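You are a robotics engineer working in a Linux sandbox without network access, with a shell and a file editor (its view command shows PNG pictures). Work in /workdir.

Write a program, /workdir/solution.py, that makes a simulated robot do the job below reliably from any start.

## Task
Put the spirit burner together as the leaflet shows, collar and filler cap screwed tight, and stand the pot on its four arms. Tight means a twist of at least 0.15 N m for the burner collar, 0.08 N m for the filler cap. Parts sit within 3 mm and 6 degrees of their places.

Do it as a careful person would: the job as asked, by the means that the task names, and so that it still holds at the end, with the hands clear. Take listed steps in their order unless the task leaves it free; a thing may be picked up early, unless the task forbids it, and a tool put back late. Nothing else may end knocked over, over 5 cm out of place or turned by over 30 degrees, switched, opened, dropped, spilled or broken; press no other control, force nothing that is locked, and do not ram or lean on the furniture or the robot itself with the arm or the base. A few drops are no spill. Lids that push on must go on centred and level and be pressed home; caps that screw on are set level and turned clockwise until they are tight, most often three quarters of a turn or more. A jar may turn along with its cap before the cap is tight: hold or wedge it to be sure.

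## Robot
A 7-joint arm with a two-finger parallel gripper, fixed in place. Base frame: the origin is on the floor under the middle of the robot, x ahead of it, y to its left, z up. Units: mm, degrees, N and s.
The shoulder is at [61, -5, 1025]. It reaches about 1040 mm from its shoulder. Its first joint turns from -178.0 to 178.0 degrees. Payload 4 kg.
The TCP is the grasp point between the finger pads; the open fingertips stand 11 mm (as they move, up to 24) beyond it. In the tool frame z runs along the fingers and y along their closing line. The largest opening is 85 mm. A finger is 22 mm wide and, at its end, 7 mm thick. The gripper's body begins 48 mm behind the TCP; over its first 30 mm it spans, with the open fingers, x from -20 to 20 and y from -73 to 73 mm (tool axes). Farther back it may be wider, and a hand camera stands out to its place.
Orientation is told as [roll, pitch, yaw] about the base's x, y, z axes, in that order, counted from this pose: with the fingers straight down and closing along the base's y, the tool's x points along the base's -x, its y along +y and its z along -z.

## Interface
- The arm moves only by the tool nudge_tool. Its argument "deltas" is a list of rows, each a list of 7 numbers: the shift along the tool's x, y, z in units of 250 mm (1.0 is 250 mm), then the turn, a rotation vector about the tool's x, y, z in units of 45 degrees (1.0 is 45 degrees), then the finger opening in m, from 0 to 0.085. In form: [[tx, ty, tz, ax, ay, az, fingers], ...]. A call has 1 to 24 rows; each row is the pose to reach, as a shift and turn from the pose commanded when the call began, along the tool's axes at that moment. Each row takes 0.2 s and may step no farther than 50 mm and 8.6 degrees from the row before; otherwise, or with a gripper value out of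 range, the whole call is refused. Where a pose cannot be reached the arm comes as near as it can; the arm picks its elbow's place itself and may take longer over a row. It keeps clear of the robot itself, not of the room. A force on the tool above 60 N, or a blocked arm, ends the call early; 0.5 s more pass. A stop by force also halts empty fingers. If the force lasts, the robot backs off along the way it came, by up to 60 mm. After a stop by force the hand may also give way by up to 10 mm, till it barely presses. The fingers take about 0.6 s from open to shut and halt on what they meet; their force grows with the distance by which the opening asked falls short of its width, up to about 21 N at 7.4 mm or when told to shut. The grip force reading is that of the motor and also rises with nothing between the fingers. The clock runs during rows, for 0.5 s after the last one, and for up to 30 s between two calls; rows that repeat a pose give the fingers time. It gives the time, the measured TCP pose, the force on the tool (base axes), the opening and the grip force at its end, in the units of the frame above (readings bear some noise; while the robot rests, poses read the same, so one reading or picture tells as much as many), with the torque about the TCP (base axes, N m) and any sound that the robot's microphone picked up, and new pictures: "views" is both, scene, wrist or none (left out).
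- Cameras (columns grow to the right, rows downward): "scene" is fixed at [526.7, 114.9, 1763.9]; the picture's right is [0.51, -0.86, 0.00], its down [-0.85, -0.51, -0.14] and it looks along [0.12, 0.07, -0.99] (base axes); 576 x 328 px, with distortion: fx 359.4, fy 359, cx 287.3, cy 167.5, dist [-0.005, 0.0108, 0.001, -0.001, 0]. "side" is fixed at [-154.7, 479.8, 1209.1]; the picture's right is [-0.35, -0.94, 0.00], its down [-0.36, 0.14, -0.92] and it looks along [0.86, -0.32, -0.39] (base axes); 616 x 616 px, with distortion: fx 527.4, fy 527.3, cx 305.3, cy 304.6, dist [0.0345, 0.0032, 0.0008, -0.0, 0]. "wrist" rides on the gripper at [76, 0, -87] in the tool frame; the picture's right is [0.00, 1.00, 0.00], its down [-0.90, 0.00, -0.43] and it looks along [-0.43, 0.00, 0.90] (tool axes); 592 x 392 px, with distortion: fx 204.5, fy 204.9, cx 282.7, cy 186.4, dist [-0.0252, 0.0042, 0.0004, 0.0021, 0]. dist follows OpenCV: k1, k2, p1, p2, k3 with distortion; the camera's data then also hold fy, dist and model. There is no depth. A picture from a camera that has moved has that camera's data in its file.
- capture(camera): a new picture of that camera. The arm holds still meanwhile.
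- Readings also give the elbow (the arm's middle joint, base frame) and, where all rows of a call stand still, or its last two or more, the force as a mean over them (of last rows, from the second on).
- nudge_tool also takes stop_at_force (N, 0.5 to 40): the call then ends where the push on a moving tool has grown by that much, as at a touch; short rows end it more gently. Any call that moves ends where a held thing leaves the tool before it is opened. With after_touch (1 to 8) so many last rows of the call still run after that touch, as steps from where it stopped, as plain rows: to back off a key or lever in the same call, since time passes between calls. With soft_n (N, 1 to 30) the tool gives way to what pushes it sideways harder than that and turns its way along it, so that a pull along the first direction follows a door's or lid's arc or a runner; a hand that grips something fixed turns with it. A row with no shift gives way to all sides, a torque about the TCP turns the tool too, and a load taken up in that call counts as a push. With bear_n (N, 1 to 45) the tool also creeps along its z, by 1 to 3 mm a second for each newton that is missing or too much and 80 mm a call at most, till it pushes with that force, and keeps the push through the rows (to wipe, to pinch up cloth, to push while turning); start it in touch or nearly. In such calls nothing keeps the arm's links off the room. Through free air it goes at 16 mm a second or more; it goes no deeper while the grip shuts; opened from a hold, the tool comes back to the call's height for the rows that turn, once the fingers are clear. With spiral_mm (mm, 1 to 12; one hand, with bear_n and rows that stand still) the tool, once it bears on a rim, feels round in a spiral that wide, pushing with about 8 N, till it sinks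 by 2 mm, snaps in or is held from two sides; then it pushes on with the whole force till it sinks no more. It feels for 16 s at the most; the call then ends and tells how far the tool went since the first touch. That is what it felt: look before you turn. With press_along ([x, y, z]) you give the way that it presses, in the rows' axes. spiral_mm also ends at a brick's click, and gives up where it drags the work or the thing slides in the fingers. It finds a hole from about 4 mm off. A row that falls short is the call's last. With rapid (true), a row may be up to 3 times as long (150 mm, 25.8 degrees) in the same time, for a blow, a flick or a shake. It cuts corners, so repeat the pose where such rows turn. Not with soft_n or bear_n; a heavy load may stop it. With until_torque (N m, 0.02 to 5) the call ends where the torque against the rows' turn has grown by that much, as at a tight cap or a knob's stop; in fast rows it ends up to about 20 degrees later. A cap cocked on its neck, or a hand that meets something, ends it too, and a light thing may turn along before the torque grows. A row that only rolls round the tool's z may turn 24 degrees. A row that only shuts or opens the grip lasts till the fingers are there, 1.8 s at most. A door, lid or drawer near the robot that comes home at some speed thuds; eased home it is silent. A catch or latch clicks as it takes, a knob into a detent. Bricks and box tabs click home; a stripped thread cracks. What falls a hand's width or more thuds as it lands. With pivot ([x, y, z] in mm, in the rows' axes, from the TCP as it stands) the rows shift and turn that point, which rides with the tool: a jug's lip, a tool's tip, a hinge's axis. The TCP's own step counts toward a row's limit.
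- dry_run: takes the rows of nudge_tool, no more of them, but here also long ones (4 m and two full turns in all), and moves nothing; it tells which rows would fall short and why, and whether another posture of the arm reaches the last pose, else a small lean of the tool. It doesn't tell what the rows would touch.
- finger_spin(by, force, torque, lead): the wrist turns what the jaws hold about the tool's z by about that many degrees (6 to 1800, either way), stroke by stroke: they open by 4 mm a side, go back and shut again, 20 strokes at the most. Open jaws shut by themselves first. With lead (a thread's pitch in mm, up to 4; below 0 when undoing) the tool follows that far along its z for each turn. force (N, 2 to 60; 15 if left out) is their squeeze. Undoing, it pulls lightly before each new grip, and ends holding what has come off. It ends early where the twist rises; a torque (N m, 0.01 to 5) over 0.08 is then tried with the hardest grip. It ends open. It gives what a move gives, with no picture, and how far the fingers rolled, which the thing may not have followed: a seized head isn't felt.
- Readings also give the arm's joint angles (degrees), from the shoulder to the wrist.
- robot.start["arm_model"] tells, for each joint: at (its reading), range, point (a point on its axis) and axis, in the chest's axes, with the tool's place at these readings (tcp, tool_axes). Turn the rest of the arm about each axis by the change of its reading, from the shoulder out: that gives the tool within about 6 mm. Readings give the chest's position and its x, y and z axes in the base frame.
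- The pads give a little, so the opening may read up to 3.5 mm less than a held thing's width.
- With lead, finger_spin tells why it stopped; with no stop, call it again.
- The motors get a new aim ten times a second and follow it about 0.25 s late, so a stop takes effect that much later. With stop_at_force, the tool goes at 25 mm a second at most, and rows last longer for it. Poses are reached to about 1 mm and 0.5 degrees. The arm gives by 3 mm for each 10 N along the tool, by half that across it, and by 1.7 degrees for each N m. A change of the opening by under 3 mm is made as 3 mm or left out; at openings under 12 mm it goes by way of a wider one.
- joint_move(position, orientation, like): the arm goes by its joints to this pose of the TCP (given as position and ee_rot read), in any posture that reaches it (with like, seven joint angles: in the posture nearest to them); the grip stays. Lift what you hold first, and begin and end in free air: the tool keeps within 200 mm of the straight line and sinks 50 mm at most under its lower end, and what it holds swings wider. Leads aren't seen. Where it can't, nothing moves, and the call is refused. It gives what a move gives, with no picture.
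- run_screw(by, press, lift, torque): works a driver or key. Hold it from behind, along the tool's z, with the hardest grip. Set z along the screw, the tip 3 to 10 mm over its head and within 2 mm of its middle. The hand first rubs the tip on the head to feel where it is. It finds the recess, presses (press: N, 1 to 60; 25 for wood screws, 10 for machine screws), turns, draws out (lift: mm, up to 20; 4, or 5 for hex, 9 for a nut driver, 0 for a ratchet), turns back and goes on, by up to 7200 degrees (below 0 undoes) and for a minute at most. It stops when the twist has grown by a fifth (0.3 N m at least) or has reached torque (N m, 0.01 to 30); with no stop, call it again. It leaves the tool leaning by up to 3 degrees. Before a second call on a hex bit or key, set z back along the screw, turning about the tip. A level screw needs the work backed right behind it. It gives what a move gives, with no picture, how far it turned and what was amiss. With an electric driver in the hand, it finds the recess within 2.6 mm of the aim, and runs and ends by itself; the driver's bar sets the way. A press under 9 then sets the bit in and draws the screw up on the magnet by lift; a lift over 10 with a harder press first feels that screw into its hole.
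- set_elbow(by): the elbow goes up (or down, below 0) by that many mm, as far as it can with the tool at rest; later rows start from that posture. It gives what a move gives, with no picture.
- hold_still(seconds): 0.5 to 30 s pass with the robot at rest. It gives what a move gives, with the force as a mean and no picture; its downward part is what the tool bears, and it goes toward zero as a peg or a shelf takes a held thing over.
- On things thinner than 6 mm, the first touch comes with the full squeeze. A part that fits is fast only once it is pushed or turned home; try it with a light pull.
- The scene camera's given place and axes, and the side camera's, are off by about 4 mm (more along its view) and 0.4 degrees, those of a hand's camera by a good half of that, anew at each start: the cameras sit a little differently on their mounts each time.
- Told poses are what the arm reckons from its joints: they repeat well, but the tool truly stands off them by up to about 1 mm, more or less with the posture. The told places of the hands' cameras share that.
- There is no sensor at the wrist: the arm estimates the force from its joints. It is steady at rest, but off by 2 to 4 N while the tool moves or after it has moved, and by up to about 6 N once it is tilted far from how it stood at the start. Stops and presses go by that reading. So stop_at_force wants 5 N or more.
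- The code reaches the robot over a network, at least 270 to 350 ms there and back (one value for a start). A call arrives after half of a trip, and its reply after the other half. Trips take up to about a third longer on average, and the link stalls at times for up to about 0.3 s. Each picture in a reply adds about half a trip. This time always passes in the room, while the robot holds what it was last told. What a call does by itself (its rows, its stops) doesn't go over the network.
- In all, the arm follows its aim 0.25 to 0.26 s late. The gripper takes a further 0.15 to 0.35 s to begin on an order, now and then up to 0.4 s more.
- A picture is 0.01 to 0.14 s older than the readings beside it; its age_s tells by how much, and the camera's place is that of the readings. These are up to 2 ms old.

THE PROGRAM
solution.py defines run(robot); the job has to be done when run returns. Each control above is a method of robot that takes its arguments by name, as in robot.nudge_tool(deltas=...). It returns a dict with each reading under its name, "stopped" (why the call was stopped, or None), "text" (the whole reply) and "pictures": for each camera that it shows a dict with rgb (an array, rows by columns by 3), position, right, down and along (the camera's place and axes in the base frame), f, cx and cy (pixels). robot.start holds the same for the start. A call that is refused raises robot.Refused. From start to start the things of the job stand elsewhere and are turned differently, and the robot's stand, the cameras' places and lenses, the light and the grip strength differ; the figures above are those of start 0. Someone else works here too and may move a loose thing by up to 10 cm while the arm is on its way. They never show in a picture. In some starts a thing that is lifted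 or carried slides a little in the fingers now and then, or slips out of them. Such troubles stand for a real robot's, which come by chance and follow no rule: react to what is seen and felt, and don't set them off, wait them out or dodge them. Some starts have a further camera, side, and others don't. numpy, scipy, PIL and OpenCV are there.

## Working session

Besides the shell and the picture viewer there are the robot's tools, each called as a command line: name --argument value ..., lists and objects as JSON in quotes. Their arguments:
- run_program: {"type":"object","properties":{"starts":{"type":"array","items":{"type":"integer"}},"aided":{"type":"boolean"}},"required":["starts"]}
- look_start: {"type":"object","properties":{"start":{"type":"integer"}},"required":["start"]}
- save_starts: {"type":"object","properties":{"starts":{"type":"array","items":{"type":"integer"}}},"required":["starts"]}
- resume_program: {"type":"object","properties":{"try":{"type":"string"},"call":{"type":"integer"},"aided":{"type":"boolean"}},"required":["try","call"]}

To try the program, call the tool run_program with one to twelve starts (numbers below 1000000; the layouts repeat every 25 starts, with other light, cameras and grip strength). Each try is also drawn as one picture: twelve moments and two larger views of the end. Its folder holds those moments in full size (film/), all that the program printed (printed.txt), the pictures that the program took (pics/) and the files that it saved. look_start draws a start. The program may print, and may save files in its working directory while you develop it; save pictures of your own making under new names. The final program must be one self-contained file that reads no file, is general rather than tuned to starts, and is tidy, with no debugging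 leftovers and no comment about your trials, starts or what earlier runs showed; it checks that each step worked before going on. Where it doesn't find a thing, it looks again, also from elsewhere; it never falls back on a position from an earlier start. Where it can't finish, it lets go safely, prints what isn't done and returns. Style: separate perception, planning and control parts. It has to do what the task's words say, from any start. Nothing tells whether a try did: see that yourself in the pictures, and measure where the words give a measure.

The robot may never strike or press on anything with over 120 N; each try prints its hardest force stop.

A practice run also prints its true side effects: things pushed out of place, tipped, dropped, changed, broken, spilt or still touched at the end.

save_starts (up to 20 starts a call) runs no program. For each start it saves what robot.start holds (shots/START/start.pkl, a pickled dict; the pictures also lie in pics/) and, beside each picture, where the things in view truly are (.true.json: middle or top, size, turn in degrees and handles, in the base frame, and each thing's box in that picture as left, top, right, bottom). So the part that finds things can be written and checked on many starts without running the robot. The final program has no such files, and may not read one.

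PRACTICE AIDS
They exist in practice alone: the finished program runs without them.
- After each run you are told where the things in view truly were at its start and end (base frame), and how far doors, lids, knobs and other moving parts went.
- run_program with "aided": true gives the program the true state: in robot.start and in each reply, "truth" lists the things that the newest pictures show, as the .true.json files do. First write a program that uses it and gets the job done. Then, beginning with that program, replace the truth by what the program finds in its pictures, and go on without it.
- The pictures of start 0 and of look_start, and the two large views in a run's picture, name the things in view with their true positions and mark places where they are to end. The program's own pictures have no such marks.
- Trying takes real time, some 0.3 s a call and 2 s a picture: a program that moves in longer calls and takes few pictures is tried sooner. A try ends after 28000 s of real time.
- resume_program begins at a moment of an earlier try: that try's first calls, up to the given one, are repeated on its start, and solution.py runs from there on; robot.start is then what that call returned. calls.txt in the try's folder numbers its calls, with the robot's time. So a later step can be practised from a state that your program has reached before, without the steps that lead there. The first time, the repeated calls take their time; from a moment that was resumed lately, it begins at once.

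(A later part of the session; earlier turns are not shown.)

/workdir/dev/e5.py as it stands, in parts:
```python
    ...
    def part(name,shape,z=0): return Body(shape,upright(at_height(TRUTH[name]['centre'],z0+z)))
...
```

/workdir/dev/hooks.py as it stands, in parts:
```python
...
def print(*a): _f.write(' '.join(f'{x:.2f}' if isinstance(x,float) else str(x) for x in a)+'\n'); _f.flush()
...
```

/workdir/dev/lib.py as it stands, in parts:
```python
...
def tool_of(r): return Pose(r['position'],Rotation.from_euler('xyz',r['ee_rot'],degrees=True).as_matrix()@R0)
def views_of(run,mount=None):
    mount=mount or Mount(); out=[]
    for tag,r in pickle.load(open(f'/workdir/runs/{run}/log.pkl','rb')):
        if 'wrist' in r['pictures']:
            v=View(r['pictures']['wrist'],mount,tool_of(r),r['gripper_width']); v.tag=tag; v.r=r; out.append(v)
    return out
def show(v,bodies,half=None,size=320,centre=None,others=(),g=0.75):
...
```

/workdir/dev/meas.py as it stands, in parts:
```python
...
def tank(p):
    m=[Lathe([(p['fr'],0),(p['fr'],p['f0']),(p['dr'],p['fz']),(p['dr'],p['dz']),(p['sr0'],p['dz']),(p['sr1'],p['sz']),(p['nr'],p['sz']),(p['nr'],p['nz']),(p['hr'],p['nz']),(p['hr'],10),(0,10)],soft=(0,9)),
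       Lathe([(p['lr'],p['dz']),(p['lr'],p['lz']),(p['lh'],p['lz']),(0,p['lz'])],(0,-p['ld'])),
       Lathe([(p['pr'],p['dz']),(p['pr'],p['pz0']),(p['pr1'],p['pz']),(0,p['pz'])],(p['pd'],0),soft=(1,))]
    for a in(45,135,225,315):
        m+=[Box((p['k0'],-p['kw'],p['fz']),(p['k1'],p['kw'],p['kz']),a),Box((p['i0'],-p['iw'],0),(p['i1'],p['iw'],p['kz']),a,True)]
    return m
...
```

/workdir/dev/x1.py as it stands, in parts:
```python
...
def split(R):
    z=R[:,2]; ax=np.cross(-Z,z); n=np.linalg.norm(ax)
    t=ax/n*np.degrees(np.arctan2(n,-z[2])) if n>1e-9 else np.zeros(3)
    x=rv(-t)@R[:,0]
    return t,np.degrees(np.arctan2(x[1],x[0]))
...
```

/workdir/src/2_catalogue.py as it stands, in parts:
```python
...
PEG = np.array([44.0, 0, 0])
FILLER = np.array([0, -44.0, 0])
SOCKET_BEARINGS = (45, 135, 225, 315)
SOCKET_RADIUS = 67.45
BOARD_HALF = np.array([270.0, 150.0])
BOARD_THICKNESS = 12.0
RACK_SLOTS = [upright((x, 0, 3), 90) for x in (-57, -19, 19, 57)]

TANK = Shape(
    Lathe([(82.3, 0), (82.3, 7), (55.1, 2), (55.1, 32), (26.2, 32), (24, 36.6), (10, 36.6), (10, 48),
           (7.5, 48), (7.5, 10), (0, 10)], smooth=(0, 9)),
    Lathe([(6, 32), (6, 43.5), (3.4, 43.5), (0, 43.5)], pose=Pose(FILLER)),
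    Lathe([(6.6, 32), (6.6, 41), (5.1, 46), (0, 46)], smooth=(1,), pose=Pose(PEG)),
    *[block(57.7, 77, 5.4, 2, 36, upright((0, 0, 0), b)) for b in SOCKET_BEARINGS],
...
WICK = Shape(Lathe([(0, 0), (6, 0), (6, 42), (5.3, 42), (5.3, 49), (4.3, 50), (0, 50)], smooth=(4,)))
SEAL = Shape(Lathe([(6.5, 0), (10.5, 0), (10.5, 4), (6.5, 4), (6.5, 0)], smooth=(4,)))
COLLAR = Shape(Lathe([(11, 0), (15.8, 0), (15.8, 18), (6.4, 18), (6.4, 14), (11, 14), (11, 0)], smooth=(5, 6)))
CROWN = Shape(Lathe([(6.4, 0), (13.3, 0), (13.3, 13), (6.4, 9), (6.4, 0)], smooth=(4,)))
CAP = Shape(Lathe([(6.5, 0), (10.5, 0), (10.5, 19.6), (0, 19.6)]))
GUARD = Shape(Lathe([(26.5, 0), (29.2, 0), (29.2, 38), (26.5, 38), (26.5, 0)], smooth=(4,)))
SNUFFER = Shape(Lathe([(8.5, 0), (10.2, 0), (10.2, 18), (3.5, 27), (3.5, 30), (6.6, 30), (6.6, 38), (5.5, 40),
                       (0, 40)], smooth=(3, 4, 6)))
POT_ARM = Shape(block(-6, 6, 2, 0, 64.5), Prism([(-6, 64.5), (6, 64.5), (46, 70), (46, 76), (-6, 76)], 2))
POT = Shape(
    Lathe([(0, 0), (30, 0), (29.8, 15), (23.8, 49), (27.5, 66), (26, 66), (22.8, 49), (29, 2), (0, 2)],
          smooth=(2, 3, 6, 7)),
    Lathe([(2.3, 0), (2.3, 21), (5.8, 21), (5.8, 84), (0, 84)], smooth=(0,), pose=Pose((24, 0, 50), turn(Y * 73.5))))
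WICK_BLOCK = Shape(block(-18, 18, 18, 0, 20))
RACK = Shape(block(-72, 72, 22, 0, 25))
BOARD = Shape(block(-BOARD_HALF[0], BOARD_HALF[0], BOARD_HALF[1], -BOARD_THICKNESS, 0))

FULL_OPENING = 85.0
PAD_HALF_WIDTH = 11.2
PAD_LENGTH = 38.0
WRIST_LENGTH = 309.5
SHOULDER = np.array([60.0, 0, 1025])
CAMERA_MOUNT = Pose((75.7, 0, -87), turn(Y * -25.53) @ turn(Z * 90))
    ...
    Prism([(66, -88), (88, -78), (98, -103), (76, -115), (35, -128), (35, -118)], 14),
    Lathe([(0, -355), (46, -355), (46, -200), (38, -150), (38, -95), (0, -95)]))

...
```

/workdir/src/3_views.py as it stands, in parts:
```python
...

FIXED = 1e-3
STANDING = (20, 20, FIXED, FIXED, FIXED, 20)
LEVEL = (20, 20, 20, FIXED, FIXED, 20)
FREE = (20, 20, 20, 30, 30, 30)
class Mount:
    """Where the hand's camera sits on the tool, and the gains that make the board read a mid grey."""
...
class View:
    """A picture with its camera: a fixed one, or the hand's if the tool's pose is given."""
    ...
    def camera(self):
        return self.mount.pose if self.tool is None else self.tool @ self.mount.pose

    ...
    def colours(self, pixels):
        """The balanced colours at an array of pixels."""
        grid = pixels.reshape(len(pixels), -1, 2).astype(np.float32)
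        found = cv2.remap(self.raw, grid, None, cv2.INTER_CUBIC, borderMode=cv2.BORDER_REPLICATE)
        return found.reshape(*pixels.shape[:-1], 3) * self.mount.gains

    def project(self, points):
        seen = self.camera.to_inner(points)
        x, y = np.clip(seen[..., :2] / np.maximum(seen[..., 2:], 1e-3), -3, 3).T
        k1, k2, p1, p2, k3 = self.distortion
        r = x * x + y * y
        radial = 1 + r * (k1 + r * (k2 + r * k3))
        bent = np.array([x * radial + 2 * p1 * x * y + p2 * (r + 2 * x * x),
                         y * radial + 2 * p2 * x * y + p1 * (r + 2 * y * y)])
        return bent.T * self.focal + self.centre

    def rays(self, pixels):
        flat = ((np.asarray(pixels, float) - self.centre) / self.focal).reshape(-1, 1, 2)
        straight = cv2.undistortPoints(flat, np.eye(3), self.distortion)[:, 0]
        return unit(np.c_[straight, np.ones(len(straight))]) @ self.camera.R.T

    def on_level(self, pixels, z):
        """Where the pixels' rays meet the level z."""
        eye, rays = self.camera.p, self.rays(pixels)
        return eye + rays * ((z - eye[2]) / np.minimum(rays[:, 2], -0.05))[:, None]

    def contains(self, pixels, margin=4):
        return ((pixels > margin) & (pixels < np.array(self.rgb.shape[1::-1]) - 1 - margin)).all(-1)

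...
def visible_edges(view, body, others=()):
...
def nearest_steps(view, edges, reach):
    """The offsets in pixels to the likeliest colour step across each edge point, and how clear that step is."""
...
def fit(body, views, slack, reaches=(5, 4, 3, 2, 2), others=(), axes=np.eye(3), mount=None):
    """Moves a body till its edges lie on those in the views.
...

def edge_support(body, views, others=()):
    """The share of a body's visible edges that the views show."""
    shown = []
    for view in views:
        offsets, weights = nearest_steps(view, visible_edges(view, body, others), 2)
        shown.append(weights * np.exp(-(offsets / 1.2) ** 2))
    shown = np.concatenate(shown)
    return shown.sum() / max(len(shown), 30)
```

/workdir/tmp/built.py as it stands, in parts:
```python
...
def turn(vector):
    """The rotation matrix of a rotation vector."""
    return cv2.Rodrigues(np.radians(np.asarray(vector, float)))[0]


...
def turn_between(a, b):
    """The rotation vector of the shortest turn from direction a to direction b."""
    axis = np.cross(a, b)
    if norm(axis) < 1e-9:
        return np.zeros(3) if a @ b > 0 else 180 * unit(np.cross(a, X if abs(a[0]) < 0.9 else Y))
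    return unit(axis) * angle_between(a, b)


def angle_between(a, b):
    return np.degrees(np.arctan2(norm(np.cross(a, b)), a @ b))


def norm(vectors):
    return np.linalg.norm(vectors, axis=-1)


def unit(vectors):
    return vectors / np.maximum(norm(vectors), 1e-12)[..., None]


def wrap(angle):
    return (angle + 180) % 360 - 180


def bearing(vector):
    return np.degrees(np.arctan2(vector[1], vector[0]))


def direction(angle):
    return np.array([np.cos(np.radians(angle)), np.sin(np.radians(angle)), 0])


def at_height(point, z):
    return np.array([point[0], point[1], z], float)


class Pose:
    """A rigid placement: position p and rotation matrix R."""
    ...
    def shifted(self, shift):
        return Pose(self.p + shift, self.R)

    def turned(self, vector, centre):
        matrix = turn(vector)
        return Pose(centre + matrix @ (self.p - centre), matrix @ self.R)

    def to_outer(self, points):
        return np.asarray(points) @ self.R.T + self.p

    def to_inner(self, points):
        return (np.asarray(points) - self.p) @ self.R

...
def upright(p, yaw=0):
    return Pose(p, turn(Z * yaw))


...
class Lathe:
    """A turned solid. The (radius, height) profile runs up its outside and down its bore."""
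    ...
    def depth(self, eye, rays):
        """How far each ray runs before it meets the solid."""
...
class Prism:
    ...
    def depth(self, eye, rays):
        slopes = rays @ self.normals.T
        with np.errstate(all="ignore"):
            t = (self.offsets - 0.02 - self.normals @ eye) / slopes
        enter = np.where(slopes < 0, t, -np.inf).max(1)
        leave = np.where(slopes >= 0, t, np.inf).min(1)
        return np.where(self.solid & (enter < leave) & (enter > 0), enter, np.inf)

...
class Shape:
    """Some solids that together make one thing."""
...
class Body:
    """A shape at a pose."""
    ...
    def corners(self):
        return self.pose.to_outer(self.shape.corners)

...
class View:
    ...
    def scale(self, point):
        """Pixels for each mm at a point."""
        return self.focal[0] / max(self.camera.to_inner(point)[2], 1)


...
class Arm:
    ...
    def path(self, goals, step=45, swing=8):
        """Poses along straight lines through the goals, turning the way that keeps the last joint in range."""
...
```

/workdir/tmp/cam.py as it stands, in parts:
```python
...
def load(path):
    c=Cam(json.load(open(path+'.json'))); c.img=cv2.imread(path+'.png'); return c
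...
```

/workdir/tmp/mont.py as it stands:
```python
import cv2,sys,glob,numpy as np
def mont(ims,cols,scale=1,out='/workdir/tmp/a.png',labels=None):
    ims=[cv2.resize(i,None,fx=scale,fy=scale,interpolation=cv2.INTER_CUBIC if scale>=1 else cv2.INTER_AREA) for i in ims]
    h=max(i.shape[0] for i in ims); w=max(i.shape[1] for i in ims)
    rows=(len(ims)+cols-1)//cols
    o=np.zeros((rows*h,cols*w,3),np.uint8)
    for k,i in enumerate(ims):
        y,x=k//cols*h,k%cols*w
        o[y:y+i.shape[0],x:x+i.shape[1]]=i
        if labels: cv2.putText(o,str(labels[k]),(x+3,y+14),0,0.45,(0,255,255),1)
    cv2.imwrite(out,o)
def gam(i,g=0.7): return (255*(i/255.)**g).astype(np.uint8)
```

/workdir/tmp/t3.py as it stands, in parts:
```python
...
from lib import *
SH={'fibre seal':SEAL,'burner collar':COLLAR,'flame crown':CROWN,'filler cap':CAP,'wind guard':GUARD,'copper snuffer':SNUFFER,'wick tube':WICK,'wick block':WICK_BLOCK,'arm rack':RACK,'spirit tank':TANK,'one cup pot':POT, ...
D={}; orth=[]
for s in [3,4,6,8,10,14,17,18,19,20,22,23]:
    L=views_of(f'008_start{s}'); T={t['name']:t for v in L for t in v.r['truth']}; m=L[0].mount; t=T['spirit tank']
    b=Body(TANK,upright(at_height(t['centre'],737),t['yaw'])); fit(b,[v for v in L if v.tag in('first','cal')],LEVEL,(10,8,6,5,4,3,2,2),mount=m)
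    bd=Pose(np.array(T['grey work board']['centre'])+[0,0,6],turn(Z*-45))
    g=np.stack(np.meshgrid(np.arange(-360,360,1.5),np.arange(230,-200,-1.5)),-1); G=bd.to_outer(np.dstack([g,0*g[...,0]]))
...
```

View /workdir/tmp/a.png

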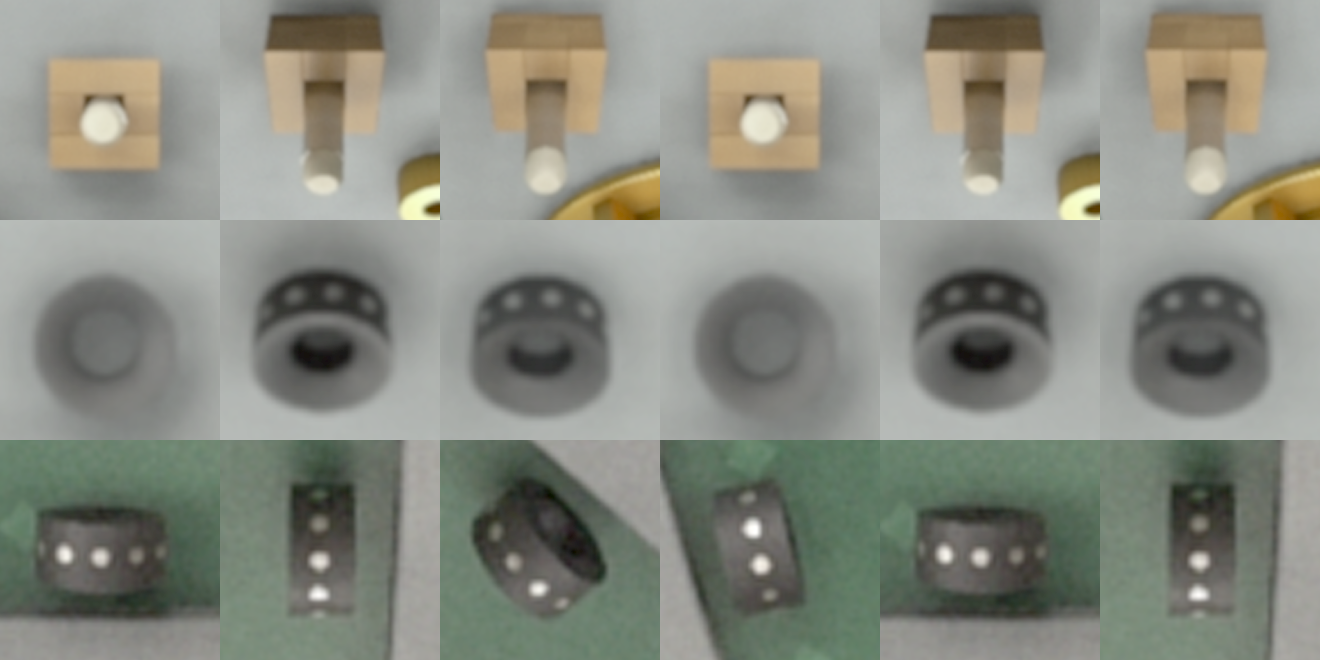

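```bash
cd /workdir && python3 - <<'E'
s=open('src/2_catalogue.py').read()
s=s.replace('RACK_SLOTS = [upright((x, 0, 3), 90) for x in (-57, -19, 19, 57)]\n','TANK_RADIUS = 82.3\nTHREAD_LEAD = 1.5\nTHREAD_DEPTH = 4.4\n')
s=s.replace('COLLAR = Shape(Lathe([(11, 0), (15.8, 0), (15.8, 18),','COLLAR = Shape(Lathe([(11, 0), (16, 0), (16, 18),')
s=s.replace('''FULL_OPENING = 85.0''','''
def likely(*margins):
    return np.clip(0.5 + np.min(margins, axis=0) / 0.15, 0, 1)


# How well a pixel fits a colour, from its redness r, yellowness y and brightness v: logarithms, 0 for the board.
COLOURS = {
    "red": lambda r, y, v: likely(r - 0.42, 0.25 * r + 0.1 - y),
    "copper": lambda r, y, v: likely(r - 0.35 * y - 0.2, y - 0.25 * r - 0.06),
    "brass": lambda r, y, v: likely(y - r - 0.28, r + 0.1),
    "wood": lambda r, y, v: likely(r - 0.1, 0.42 - r, y - 0.15, 0.28 + r - y),
    "grey": lambda r, y, v: likely(0.12 - abs(r), 0.15 - abs(y), v + 0.6, 0.35 - v),
    "dark": lambda r, y, v: likely(0.17 - abs(r), 0.22 - abs(y), (-0.36 - v) / 2),
    "steel": lambda r, y, v: likely(0.17 - abs(r), 0.25 - abs(y), (abs(v) - 0.25) / 2),
}


def attitudes(*tilts, about=Y):
    """Rotations that tilt a thing and then turn it round the vertical, from pairs of a tilt and a count."""
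    return [turn(Z * 360 * k / count) @ turn(about * tilt) for tilt, count in tilts for k in range(count)]


ANY_TILT = attitudes((0, 1), (30, 8), (60, 12), (92, 16), (120, 12), (150, 8), (180, 1))


@dataclass(eq=False)
class Hold:
    """A way to grip a part: the pads press on a line through a centre, from any of some closing directions."""
    closings: list
    line: np.ndarray
    centre: np.ndarray
    length: float
    width: float
    depth: float


def by_side(low, high, tips, width, closings=range(0, 360, 15)):
    """A hold on the side between two heights, best with the fingertips at a third."""
    middle = (low + high) / 2
    return Hold([direction(c) for c in closings], Z, Z * middle, high - low, width, middle - tips)


def by_ends(height, diameter):
    return Hold([Z, -Z], -X, Z * height / 2, diameter, height, diameter / 4)


@dataclass(eq=False)
class Thing:
    """A loose thing. A part has a seat in the tank's frame and is let down to it from the height entry."""
    name: str
    shape: Shape
    colour: str
    holds: tuple = ()
    seat: Pose = None
    entry: float = 0
    torque: float = 0
    keyed: bool = False
    tipping: float = 0
    attitudes: list = field(default_factory=lambda: ANY_TILT)


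TUBE = Thing("wick tube", WICK, "steel", (by_side(22, 42, 35.5, 12),), Pose(Z * 14), 48, tipping=14)
ARMS = [Thing(f"pot arm {number}", POT_ARM, "dark",
              (by_side(52, 76, 54, 4, (90, 270)), by_side(38, 58, 40, 12, (0, 180))),
              upright(direction(socket) * SOCKET_RADIUS + Z * 3, socket + 180), 36, keyed=True,
              attitudes=attitudes((90, 24), (-90, 24), about=X))
        for number, socket in enumerate(SOCKET_BEARINGS, 1)]
PARTS = [
    TUBE,
    Thing("fibre seal", SEAL, "red", (by_side(0, 4, 0.8, 21),), Pose(Z * 48), 64, tipping=79),
    Thing("burner collar", COLLAR, "brass", (by_side(0, 18, 7, 31.5), by_ends(18, 32)), Pose(Z * 38), 64,
          torque=0.24, tipping=60),
    Thing("flame crown", CROWN, "dark", (by_side(0, 13, 3, 27), by_ends(13, 26)), Pose(Z * 56), 64, tipping=60),
    Thing("filler cap", CAP, "red", (by_side(0, 19.6, 8, 21), by_ends(19.6, 21)), Pose(FILLER + Z * 32.6), 44,
          torque=0.14, tipping=46),
    Thing("wind guard", GUARD, "dark", (by_side(10, 38, 24, 58), by_ends(38, 58)), Pose(Z * 32), 70, tipping=55),
    Thing("copper snuffer", SNUFFER, "copper", (by_side(0, 18, 8, 21), by_ends(40, 12)), Pose(PEG + Z * 32), 47,
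          tipping=30),
    *ARMS,
    Thing("pot", POT, "copper", (by_side(30, 66, 30, 55),), Pose(Z * 79), 82, keyed=True, tipping=40,
          attitudes=attitudes((0, 24)) + attitudes((90, 18), (-90, 18), about=X)),
]
# Each holder with the parts that it may hold, and its slots.
HOLDERS = {
    Thing("arm rack", RACK, "wood", keyed=True, attitudes=attitudes((0, 36))[:18]):
        (ARMS, [[upright((x, 0, 3), yaw) for yaw in (90, -90)] for x in (-57, -19, 19, 57)]),
    Thing("wick block", WICK_BLOCK, "wood", keyed=True, attitudes=attitudes((0, 24))[:6]):
        ([TUBE], [[Pose(Z * 5)]]),
}

FULL_OPENING = 85.0''')
s=s.replace("WRIST_LENGTH = 309.5\n","UPPER_ARM, FOREARM, WRIST_LENGTH = 420.8, 314.4, 309.5\n")
s=s.replace("Lathe([(0, -355), (46, -355), (46, -200), (38, -150), (38, -95), (0, -95)]))","Lathe([(0, -355), *[(46, z) for z in range(-355, -190, 20)], (42, -170), (38, -140), (38, -110), (0, -110)]))")
s=s.replace("Lathe([(82.3, 0), (82.3, 7), (55.1, 2)","Lathe([(TANK_RADIUS, 0), (TANK_RADIUS, 7), (55.1, 2)").replace("""(24, 36.6), (10, 36.6), (10, 48),
           (7.5, 48)""","""(24, 36.6), (10, 36.6),
           (10, 48), (7.5, 48)""")
open('src/2_catalogue.py','w').write(s)

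s=open('src/3_views.py').read()
s=s.replace('''    def project(self, points):''','''    def likeness(self, colour, pixels):
        """How well the picture fits a colour at an array of pixels."""
        logs = np.log((np.maximum(self.colours(pixels), 0) + 8) / (BOARD_GREY + 8))
        return COLOURS[colour](logs[..., 0] - logs[..., 1], logs[..., 1] - logs[..., 2], logs.max(-1))

    def uncovered(self, bodies, pixels):
        """1 at the pixels that are in the picture and show neither the hand nor one of the bodies, else 0."""
        mask = np.ones(self.rgb.shape[:2], np.uint8)
        for body in (*self.hand, *bodies):
            for solid in body.shape.solids:
                outline = cv2.convexHull(self.project((body.pose @ solid.pose).to_outer(solid.corners)).astype(np.int32))
                cv2.fillConvexPoly(mask, outline, 0)
        return cv2.remap(cv2.erode(mask, None), pixels.astype(np.float32), None, cv2.INTER_NEAREST)

    def project(self, points):''')
s=s.replace("FIXED = 1e-3\n","BOARD_GREY = 128\nFIXED = 1e-3\n")
s=s.replace('''def edge_support(body, views, others=()):
    """The share of a body's visible edges that the views show."""
    shown = []
    for view in views:
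        offsets, weights = nearest_steps(view, visible_edges(view, body, others), 2)
        shown.append(weights * np.exp(-(offsets / 1.2) ** 2))
    shown = np.concatenate(shown)
    return shown.sum() / max(len(shown), 30)
''','''def edges_shown(body, views, others=()):
    """For each visible edge point of a body, how well the views show it, from 0 to 1."""
    steps = [nearest_steps(view, visible_edges(view, body, others), 2) for view in views]
    return np.concatenate([weights * np.exp(-(offsets / 1.2) ** 2) for offsets, weights in steps])


def edge_support(body, views, others=()):
    """The share of a body's visible edges that the views show."""
    shown = edges_shown(body, views, others)
    return shown.sum() / max(len(shown), 30)
''')
open('src/3_views.py','w').write(s)
E
cat > src/4_finding.py <<'E'
# ======================================================================================
# Perception: finding things
# ======================================================================================


class Bench:
    """What is known of the workplace: the board, the tank, the loose things and the parts on the tank."""

    def __init__(self):
        self.board = self.tank = None
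        self.loose = {}
        self.seated = {}

    def things(self):
        return {**self.loose, **{part: Body(part.shape, self.tank.pose @ pose) for part, pose in self.seated.items()}}

    def bodies(self, without=None):
        return [self.tank, *[body for thing, body in self.things().items() if thing is not without]]

    def alike(self, thing):
        """The other bodies that have this thing's colour."""
        found = [body for other, body in self.things().items() if other is not thing and other.colour == thing.colour]
        return found + [self.tank] * (thing.colour in ("brass", "wood", "copper"))

    @property
    def level(self):
        return self.board.pose.p[2]

    def beyond(self, points):
        """How far the points lie outside the board's edge."""
        return (np.abs(self.board.pose.to_inner(points)[..., :2]) - BOARD_HALF).max(-1)

    def ground(self, points, margin=0):
        return self.level - BOARD_THICKNESS * (self.beyond(points) > margin)


def grid(half_x, half_y, cell):
    """Points of the plane z = 0, in rows along x."""
    x, y = np.meshgrid(*[np.arange(-(half // cell), half // cell + 1) * cell for half in (half_x, half_y)])
    return np.dstack([x, y, 0 * x])


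def overhead(views, colour, points, covers=()):
    """How well a grid of points fits a colour: the mean of the views, where near ones count most."""
    total, weight = 0, 1e-12
    for view in views:
        pixels = view.project(points)
        nearness = view.uncovered((), pixels) / norm(points - view.camera.p) ** 4
        total = total + nearness * view.likeness(colour, pixels) * view.uncovered(covers, pixels)
        weight = weight + nearness
    return (total / weight).astype(np.float32)


def ring_round(centre):
    """Points on the board just outside the tank."""
    return centre + (TANK_RADIUS + 14) * np.array([[direction(angle) for angle in range(0, 360, 4)]])


def spot_tank(view):
    """The tank's rough place: a round brass patch on plain grey, as far off as its size tells."""
    pixels = np.dstack(np.meshgrid(*map(np.arange, view.rgb.shape[1::-1])))
    brass = (view.likeness("brass", pixels) > 0.5).astype(np.uint8)
    brass = cv2.morphologyEx(cv2.morphologyEx(brass, cv2.MORPH_CLOSE, None), cv2.MORPH_OPEN, None)
    eye, best, found = view.camera.p, 0.55, None
    for contour in cv2.findContours(brass, cv2.RETR_EXTERNAL, cv2.CHAIN_APPROX_NONE)[0]:
        if cv2.contourArea(contour) < 600 or not view.contains(contour, 1).all():
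            continue
        outline = view.on_level(contour[:, 0], eye[2] - 100)[:, :2].astype(np.float32)
        centre, radius = cv2.minEnclosingCircle(outline)
        roundness = cv2.contourArea(cv2.convexHull(outline)) / (np.pi * radius ** 2)
        place = eye + (np.r_[centre, eye[2] - 100] - eye) * TANK_RADIUS / radius - Z * 6
        disc = place + grid(55, 55, 4)
        ring = np.log(view.colours(view.project(ring_round(place)))[0].clip(0) + 8)
        cast = np.median(ring, axis=0)
        plain = np.mean(np.ptp(ring - cast, axis=1) < 0.15) * (np.ptp(cast) < 0.45)
        score = roundness ** 2 * np.sqrt(plain * view.likeness("brass", view.project(disc)).mean())
        if score > best:
            best, found = score, place
    return found


def balance(view, place):
    """Sets the camera's gains by the board round the tank."""
    view.mount.gains = view.mount.gains * BOARD_GREY / np.median(view.colours(view.project(ring_round(place)))[0], axis=0)


def find_tank(place, views, others=()):
    """The tank near a place: first its round body, then its sockets, then the peg and the filler neck."""
    body = fit(Body(Shape(TANK.solids[0]), Pose(place)), views, LEVEL, (10, 8, 6, 4, 3))
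    rough = max((Body(TANK, upright(body.pose.p, yaw)) for yaw in range(0, 90, 3)),
                key=lambda tank: edge_support(tank, views))
    fit(rough, views, LEVEL)
    return max((Body(TANK, upright(rough.pose.p, rough.pose.yaw + yaw)) for yaw in range(0, 360, 90)),
               key=lambda tank: edge_support(tank, views, others))


def find_board(views, tank):
    """The grey rectangle that the tank stands on."""
    cell = 5
    points = tank.pose.p + grid(500, 500, cell)
    grey = overhead(views, "grey", points)
    window, best = grid(350, 350, cell), []
    for yaw in range(0, 180, 2):
        outside = (np.abs(upright(-Z, yaw).to_inner(window)[..., :2]) - BOARD_HALF).max(-1)
        kernel = np.where(np.abs(outside) < 25, -np.sign(outside), -0.2 * (outside < 0)).astype(np.float32)
        kernel = np.abs(kernel) * np.where(outside < 0, 1, -1).astype(np.float32)
        scores = cv2.matchTemplate(grey - 0.5, kernel, cv2.TM_CCORR)
        _, score, _, (column, row) = cv2.minMaxLoc(scores)
        best.append((score, upright(points[row + len(window) // 2, column + len(window) // 2], yaw)))
    return fit(Body(BOARD, max(best, key=lambda entry: entry[0])[1]), views, STANDING, (8, 6, 4, 3), [tank])


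def spots(thing, views, bench, count):
    """The places where the views show most of a thing's colour at its size, the likeliest first."""
    cell = 2
    points = bench.board.pose.to_outer(grid(*(BOARD_HALF + 90), cell))
    height = min(thing.shape.middle[2], 20)
    points[..., 2] = bench.ground(points) + height
    likeness = overhead(views, thing.colour, points, bench.alike(thing))
    if thing.colour == "wood":
        likeness *= bench.beyond(points) < -3
    size = 0.45 * min(thing.shape.radius, 65) / cell
    response = cv2.GaussianBlur(likeness, (0, 0), size) - cv2.GaussianBlur(likeness, (0, 0), 2 * size)
    peaks = (response == cv2.dilate(response, np.ones((9, 9)))) & (response > 0.02)
    return points[peaks][np.argsort(-response[peaks])[:count]]


class Patch:
    """A square of one view round a place, for laying a thing's outline over its colour."""

    HALF = 20

    def __init__(self, view, thing, place, shifts, covers):
        self.eye = view.camera.p
        cell = thing.shape.radius / (self.HALF - 5)
        frame = Pose(place, turn(turn_between(Z, place - self.eye)))
        margin = int(norm(shifts).max() / cell) + 1
        points = frame.to_outer(grid(self.HALF + margin, self.HALF + margin, 1) * cell)
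        pixels = view.project(points)
        self.known = view.uncovered(covers, pixels).astype(np.float32)
        self.likeness = (view.likeness(thing.colour, pixels) * self.known).astype(np.float32)
        self.rays = unit(points[margin:-margin, margin:-margin] - self.eye)
        self.offsets = ((shifts @ frame.R)[None, :, :2] / cell + margin).astype(np.float32)

    def overlap(self, body):
        """For each shift of the body, what its outline shares with the colour, and what the two cover together."""
        depths = body.shape.depth(body.pose.to_inner(self.eye), self.rays.reshape(-1, 3) @ body.pose.R)
        inside = np.isfinite(depths).reshape(self.rays.shape[:2]).astype(np.float32)
        border = cv2.dilate(inside, None, iterations=5) - inside
        shared = cv2.matchTemplate(self.likeness, inside, cv2.TM_CCORR)
        seen = cv2.matchTemplate(0.2 + 0.8 * self.known, inside, cv2.TM_CCORR)
        joint = seen + cv2.matchTemplate(self.likeness, border, cv2.TM_CCORR)
        return np.array([cv2.remap(table, self.offsets, None, cv2.INTER_LINEAR)[0] for table in (shared, joint)])


def sketches(thing, place, views, bench):
    """The thing in each of its attitudes, shifted to where it best covers its colour, with that share; best first."""
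    step = 1.2 + thing.shape.radius / 15
    shifts = np.array(list(itertools.product(range(-6, 7), repeat=3))) * step
    patches = [Patch(view, thing, place, shifts, bench.alike(thing)) for view in views]
    found = []
    for attitude in thing.attitudes:
        body = Body(thing.shape, Pose(place - attitude @ thing.shape.middle, attitude))
        shared, joint = sum(patch.overlap(body) for patch in patches)
        sunk = bench.ground(place + shifts, -8) - body.corners[:, 2].min() - shifts[:, 2]
        shares = shared / joint - 0.03 * np.maximum(sunk - step, 0) - 0.002 * np.maximum(-sunk - BOARD_THICKNESS, 0)
        body.pose = body.pose.shifted(shifts[shares.argmax()])
        found.append((shares.max(), body))
    return sorted(found, key=lambda entry: -entry[0])


def recognise(thing, place, views, bench):
    """The thing near a place as it lies there, with how well its colour and its edges agree with the views."""
    others = [bench.board, *bench.bodies(thing)]
    ranked = sketches(thing, place, views, bench)
    finalists = ranked[:8] + [entry for entry in ranked[8:] if entry[1].pose.tilt % 180 < 1 and not thing.keyed]
    results = []
    for share, body in finalists:
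        fit(body, views, LEVEL if thing in HOLDERS else FREE, (6, 4, 3, 2), others)
        results.append((share, body, edges_shown(body, views, others)))
    count = max(len(shown) for _, _, shown in results) + 1
    share, body, _ = max(results, key=lambda entry: entry[0] + 2 * (entry[2] - 0.45).sum() / count)
    settle(thing, body, views, bench)
    return body, share, edge_support(body, views, others)


def settle(thing, body, views, bench):
    """Refines a body's pose. One that is nearly level and nearly on the ground is taken to stand there."""
    others = [bench.board, *bench.bodies(thing)]
    fit(body, views, FREE, (3, 2, 2), others)
    if not thing.keyed:
        attitude = turn(Z * bearing(body.pose.axis)) @ turn(Y * body.pose.tilt)
        body.pose = Pose(body.pose.p, attitude)
    level = [axis for axis in (Z, -Z) if angle_between(body.pose.axis, axis) < 10]
    if level:
        standing = Body(body.shape, body.pose.turned(turn_between(body.pose.axis, level[0]), body.middle))
        floating = standing.corners[:, 2].min() - bench.ground(body.middle)
        if abs(floating) < 4:
            body.pose = standing.pose.shifted(-Z * floating)
            fit(body, views, STANDING if thing.keyed else SLIDING, (3, 2, 2), others)
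E
sed -i 's/^STANDING = .*/SLIDING = (20, 20, FIXED, FIXED, FIXED, FIXED)\nSTANDING = (20, 20, FIXED, FIXED, FIXED, 20)/' src/3_views.py
python3 - <<'E'
s=open('/workdir/src/4_finding.py').read()
s=s.replace('''        kernel = np.where(np.abs(outside) < 25, -np.sign(outside), -0.2 * (outside < 0)).astype(np.float32)
        kernel = np.abs(kernel) * np.where(outside < 0, 1, -1).astype(np.float32)
''','''        kernel = np.select([outside < -25, outside < 0, outside < 25], [0.2, 1, -1]).astype(np.float32)
''')
open('/workdir/src/4_finding.py','w').write(s)
E
cat > tmp/t6.py <<'E'
import sys,json; sys.path.insert(0,'/workdir/dev')
from lib import *
for s in sorted(map(int,os.listdir('shots'))) if 0 else sorted(int(x) for x in os.listdir('shots') if x.isdigit()):
    r=pickle.load(open(f'shots/{s}/start.pkl','rb'))
    T=[t for t in json.load(open(f'shots/{s}/pics/000_side.true.json'))['things'] if t['name']=='spirit tank'][0]
    out=[]
    for n,p in r['pictures'].items():
        v=View(p) if n!='wrist' else View(p,Mount(),tool_of(r),85)
        f=spot_tank(v); out.append(f'{n} '+('None' if f is None else str((f-at_height(T['centre'],737)).round())))
    print(s,*out)
E
python3 tmp/t6.py
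```

```text
0 scene [7. 8. 1.] wrist [-49. -62.  72.] side None
1 scene [-12.   7.  22.] wrist [-4.  1.  3.] side None
2 scene [-1.  6. -2.] wrist None side None
3 scene [12. -6. -5.] wrist None side None
4 scene [ 1. -6.  2.] wrist [-1. -2.  8.] side None
5 scene [-0.  0. -9.] wrist [-31.   4.  32.] side None
6 scene [-2.  5.  2.] wrist [-16.  -3.  24.] side None
7 scene [-4. -3.  2.] wrist [-5. -3. 21.] side None
8 scene [  3.  -5. -13.] wrist [-19. -14.  36.] side None
9 scene [ 2.  0. 12.] wrist [-38.   3.  32.] side None
10 scene [-1. -2.  6.] wrist [-8. -1. 12.] side None
11 scene [-8.  6.  0.] wrist [-15.  -5.  28.] side None
12 scene [-7. -2. 15.] wrist None side None
13 scene [ 2. -1.  5.] wrist None side None
14 scene [-2.  1.  7.] wrist [-27.   3.  28.] side None
15 scene [-4. -1.  4.] wrist [-18.  -9.  36.] side None
16 scene [ 4. -2.  4.] wrist [-2. -4. 16.] side None
17 scene [-2.  0. -2.] wrist [-2. -5.  5.] side None
18 scene [ 2.  9. -0.] wrist None side None
19 scene [-4.  2. 27.] wrist None side None
20 scene [-4. -1. 10.] wrist [-26. -15.  40.] side None
21 scene [-1.  3. -3.] wrist [-22.  -1.  16.] side None
22 scene [-2. -2. 18.] wrist [-29. -29.  62.] side None
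23 scene [-4. -4. 35.] wrist [-21. -19.  40.] side None
24 scene [-3. -1. 12.] wrist None side None
25 scene [ 3. -2.  6.] wrist [-5.  0.  2.] side None
26 scene [ 1. -2.  3.] wrist [ -6. -45.  53.] side None
28 scene [0. 5. 2.] wrist None side None
29 scene [ 7.  0. 26.] wrist [-1.  0. -1.] side None
30 scene [  9.  -1. -17.] wrist None side None
31 scene [-5.  1. 14.] wrist None side None
50 scene [ 6. -5. 17.] wrist [-49.   9.  50.] side None
```

```bash
cd /workdir && cat > tmp/t7.py <<'E'
import sys,json; sys.path.insert(0,'/workdir/dev')
from lib import *
NAMES={'pot':'one cup pot'}
for s in [int(a) for a in sys.argv[1:]] or [3,4,6,8,10,14,17,18,19,20,22,23]:
    L=views_of(f'008_start{s}'); T={t['name']:t for v in L for t in v.r['truth']}; m=L[0].mount; t=T['spirit tank']; t0=time.time()
    first=[v for v in L if v.tag=='first']; cal=[v for v in L if v.tag=='cal']; S=[v for v in L if v.tag=='survey']
    p=spot_tank(first[0]); balance(first[0],p); p2=spot_tank(first[0]); P=at_height(t['centre'],737)
    tank=find_tank(p2,first+cal); fit(tank,first+cal,LEVEL,(6,5,4,3,2,2),mount=m)
    b=Bench(); b.tank=tank; b.board=find_board(first+cal,tank); bt=T['grey work board']
    print('---',s,(p-P).round(),(p2-P).round(),tank.pose.p-P,round(wrap(tank.pose.yaw-t['yaw']),1),round(edge_support(tank,cal),2),'board',b.board.pose.p-bt['centre']-Z*6,round(b.board.pose.yaw,1),round(time.time()-t0,1))
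    V=first+cal+S; out=[]
    for th in [*HOLDERS,PARTS[-1],PARTS[5],PARTS[4],PARTS[2],PARTS[6],PARTS[3],PARTS[1]]:
        t=T[NAMES.get(th.name,th.name)]; res=[]; t0=time.time()
        for sp in spots(th,V,b,3):
            near=sorted((v for v in V if v.contains(v.project(sp),20)),key=lambda v:norm(v.camera.p-sp))[:4]
            res.append(sketches(th,sp,near,b)[0])
        if not res: out.append(th.name+' NONE'); continue
        k=int(np.argmax([r[0] for r in res])); b.loose[th]=res[k][1]; e=norm(res[k][1].middle-t['centre'])
        out.append(f"{th.name.split()[-1]} {k} {res[k][0]:.2f}/{max([r[0] for i,r in enumerate(res) if i!=k],default=0):.2f} e{e:.0f}{'!!!' if e>12 else ''} t{res[k][1].pose.tilt:.0f}/{t['tilt']}")
    print('  ',' | '.join(out),round(time.time()-t0,1))
E
python3 tmp/t7.py
```

```text
--- 3 [-2.  2.  5.] [-2.  2.  5.] [-0.25 -0.47 -0.81] 0.4 0.81 board [ 2.56 -0.83 -0.81] 135.5 1.8
   rack 0 0.54/0.28 e8 t0/0 | block 0 0.70/0.21 e2 t0/0 | pot 0 0.32/0.13 e7 t0/0 | guard 1 0.53/0.50 e9 t92/0 | cap 0 0.83/0.50 e1 t180/0 | collar 0 0.61/0.58 e322!!! t92/29 | snuffer 0 0.68/0.15 e2 t0/0 | crown 0 0.71/0.42 e2 t180/0 | seal 1 0.43/0.43 e494!!! t60/59 0.5
--- 4 [1. 0. 1.] [1. 0. 1.] [ 0.36  0.16 -2.33] 0.2 0.79 board [ 1.41 -0.14 -2.33] 135.1 1.9
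   rack 0 0.62/0.46 e3 t0/0 | block 0 0.76/0.46 e2 t0/0 | pot 0 0.31/0.15 e65!!! t0/0 | guard 1 0.53/0.49 e7 t92/0 | cap 0 0.82/0.48 e2 t180/0 | collar 0 0.76/0.62 e2 t92/90 | snuffer 0 0.81/0.16 e1 t0/0 | crown 0 0.72/0.51 e3 t0/0 | seal 0 0.48/0.43 e597!!! t30/0 0.6
--- 6 [-1. -3.  3.] [-1. -2.  4.] [-0.67 -0.3  -0.15] 0.2 0.8 board [ 1.56 -0.07 -0.15] 135.3 1.8
   rack 0 0.59/0.27 e4 t0/0 | block 0 0.73/0.17 e1 t0/0 | pot 0 0.32/0.12 e9 t0/0 | guard 0 0.48/0.38 e11 t60/0 | cap 0 0.79/0.48 e4 t92/88 | collar 0 0.83/0.61 e2 t0/0 | snuffer 0 0.70/0.17 e2 t0/0 | crown 0 0.75/0.47 e3 t180/0 | seal 0 0.73/0.49 e4 t0/0 0.6
--- 8 [-2.  0.  1.] [-2. -0.  3.] [ 0.02 -0.08 -0.39] 0.2 0.75 board [ 2.79  0.   -0.39] 135.3 1.8
   rack 0 0.59/0.28 e6 t0/0 | block 0 0.73/0.19 e1 t0/0 | pot 0 0.32/0.15 e81!!! t0/0 | guard 0 0.57/0.50 e8 t92/0 | cap 0 0.86/0.47 e3 t180/0 | collar 1 0.81/0.59 e2 t180/0 | snuffer 0 0.70/0.25 e3 t92/84 | crown 0 0.73/0.47 e1 t180/0 | seal 1 0.77/0.44 e2 t180/0 0.6
--- 10 [1. 1. 6.] [1. 1. 5.] [ 0.68 -0.02  0.89] 0.1 0.78 board [2.65 0.07 0.89] 135.1 1.7
   rack 0 0.60/0.26 e5 t0/0 | block 0 0.74/0.30 e2 t0/0 | pot 0 0.27/0.09 e6 t0/0 | guard 0 0.58/0.45 e8 t92/0 | cap 0 0.80/0.47 e4 t0/0 | collar 0 0.84/0.61 e2 t0/0 | snuffer 0 0.65/0.18 e7 t0/0 | crown 0 0.74/0.47 e2 t180/0 | seal 2 0.48/0.44 e635!!! t30/55 0.6
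--- 14 [-1. -4.  7.] [-2. -4.  4.] [-0.26 -0.06 -0.17] 0.1 0.77 board [ 1.74  0.47 -0.17] 135.2 1.7
   rack 0 0.60/0.46 e3 t0/0 | block 0 0.73/0.27 e1 t0/0 | pot 0 0.36/0.17 e10 t0/0 | guard 0 0.56/0.53 e8 t92/0 | cap 0 0.85/0.47 e1 t180/0 | collar 0 0.75/0.61 e2 t0/0 | snuffer 0 0.79/0.13 e3 t0/0 | crown 0 0.71/0.45 e3 t150/31 | seal 0 0.73/0.49 e2 t180/0 0.5
--- 17 [-8.  1.  9.] [-8.  1.  7.] [-2.68  0.52  1.89] 0.9 0.52 board [-0.5   0.29  1.89] 135.9 1.7
   rack 0 0.64/0.26 e3 t0/0 | block 0 0.72/0.37 e3 t0/0 | pot 0 0.36/0.12 e7 t0/0 | guard 0 0.61/0.52 e9 t92/0 | cap 0 0.87/0.48 e3 t180/0 | collar 0 0.71/0.64 e7 t30/0 | snuffer 0 0.60/0.23 e5 t92/100 | crown 0 0.75/0.46 e5 t150/0 | seal 1 0.49/0.42 e457!!! t30/57 0.5
--- 18 [-2. -0.  8.] [-1.  0.  9.] [ 0.39 -0.63  0.2 ] -0.3 0.79 board [ 1.02 -0.16  0.2 ] 134.8 1.6
   rack 0 0.63/0.27 e1 t0/0 | block 0 0.74/0.25 e3 t0/0 | pot 0 0.33/0.15 e81!!! t0/0 | guard 1 0.55/0.53 e8 t92/0 | cap 0 0.90/0.45 e2 t0/0 | collar 1 0.85/0.67 e4 t30/31 | snuffer 0 0.79/0.21 e2 t0/0 | crown 0 0.74/0.46 e2 t180/0 | seal 1 0.49/0.46 e635!!! t30/0 0.5
--- 19 [ 2.  2. 12.] [ 1.  3. 14.] [-0.14  0.05 -0.07] 0.0 0.74 board [-0.18  0.23 -0.07] 135.1 1.7
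   rack 0 0.60/0.27 e2 t0/0 | block 0 0.72/0.30 e1 t0/0 | pot 0 0.34/0.13 e76!!! t0/0 | guard 0 0.57/0.43 e10 t92/0 | cap 0 0.84/0.46 e3 t180/0 | collar 0 0.66/0.55 e340!!! t92/0 | snuffer 0 0.72/0.23 e3 t0/0 | crown 0 0.69/0.49 e5 t30/0 | seal 0 0.57/0.41 e3 t60/58 0.5
--- 20 [-1. -2.  7.] [-1. -2.  7.] [-0.26  0.08 -0.23] 0.2 0.77 board [ 1.64  1.17 -0.23] 135.3 1.7
   rack 0 0.60/0.28 e4 t0/0 | block 0 0.73/0.19 e3 t0/0 | pot 0 0.27/0.14 e9 t0/0 | guard 0 0.52/0.51 e215!!! t60/0 | cap 0 0.80/0.47 e4 t0/180 | collar 1 0.85/0.61 e3 t0/0 | snuffer 0 0.81/0.13 e1 t0/0 | crown 0 0.68/0.52 e1 t0/0 | seal 1 0.74/0.49 e4 t180/0 0.5
--- 22 [ 1.  1. 16.] [ 0.  2. 14.] [-0.61  0.19 -0.3 ] 0.4 0.76 board [ 1.56 -1.51 -0.3 ] 135.2 1.7
   rack 0 0.56/0.28 e7 t0/0 | block 0 0.74/0.35 e1 t0/0 | pot 0 0.28/0.10 e12 t0/0 | guard 0 0.49/0.26 e229!!! t60/0 | cap 0 0.86/0.46 e2 t0/0 | collar 0 0.84/0.65 e4 t92/90 | snuffer 0 0.63/0.16 e5 t92/100 | crown 0 0.79/0.49 e1 t0/0 | seal 1 0.74/0.48 e2 t180/0 0.5
--- 23 [0. 3. 7.] [-0.  3.  6.] [-0.29 -0.13 -1.24] 0.4 0.81 board [ 1.28 -0.   -1.24] 135.5 1.6
   rack 0 0.60/0.27 e2 t0/0 | block 0 0.73/0.14 e2 t0/0 | pot 0 0.34/0.15 e7 t0/0 | guard 0 0.53/0.50 e7 t92/0 | cap 0 0.79/0.49 e4 t180/180 | collar 0 0.60/0.59 e213!!! t92/0 | snuffer 0 0.82/0.21 e3 t0/0 | crown 0 0.71/0.47 e4 t150/0 | seal 2 0.49/0.41 e689!!! t30/0 0.5
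```

```bash
cd /workdir && cat > tmp/t8.py <<'E'
import sys,json; sys.path.insert(0,'/workdir/dev')
from lib import *
ims=[]
for s in (4,20,23):
    L=views_of(f'008_start{s}'); T={t['name']:t for v in L for t in v.r['truth']}; m=L[0].mount
    V=[v for v in L if v.tag in('first','cal','survey')]; balance(V[0],spot_tank(V[0]))
    for n,half in(('one cup pot',85),('wind guard',50)):
        c=np.array(T[n]['centre'])
        for v in sorted((v for v in V if v.contains(v.project(c),30)),key=lambda v:norm(v.camera.p-c))[:2]:
            ims.append(show(v,[],half,165,c))
            uv=v.project(c); k=165/2/(half*v.scale(c)); px=(np.dstack(np.meshgrid(np.arange(165),np.arange(165)))-82.5)/k+uv
            ims.append((np.dstack([v.likeness(c_,px) for c_ in('dark','brass','copper')])*255).astype('u1'))
mont(ims,8)
L=views_of('008_start4'); V=[v for v in L if v.tag in('first','cal','survey')]; balance(V[0],spot_tank(V[0]))
T={t['name']:t for v in L for t in v.r['truth']}; bd=upright(np.array(T['grey work board']['centre'])+Z*6,-45)
P=bd.to_outer(grid(360,240,1.1))[::-1]
o=np.hstack([np.dstack([overhead(V,c,P) for c in cs]) for cs in(('dark','brass','red'),('grey','wood','copper'))])*255
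a=cv2.imread('tmp/a.png'); cv2.imwrite('tmp/a.png',np.vstack([a[:,:o.shape[1]],o.astype('u1')]))
E
python3 tmp/t8.py
```

```text
(no output)
```

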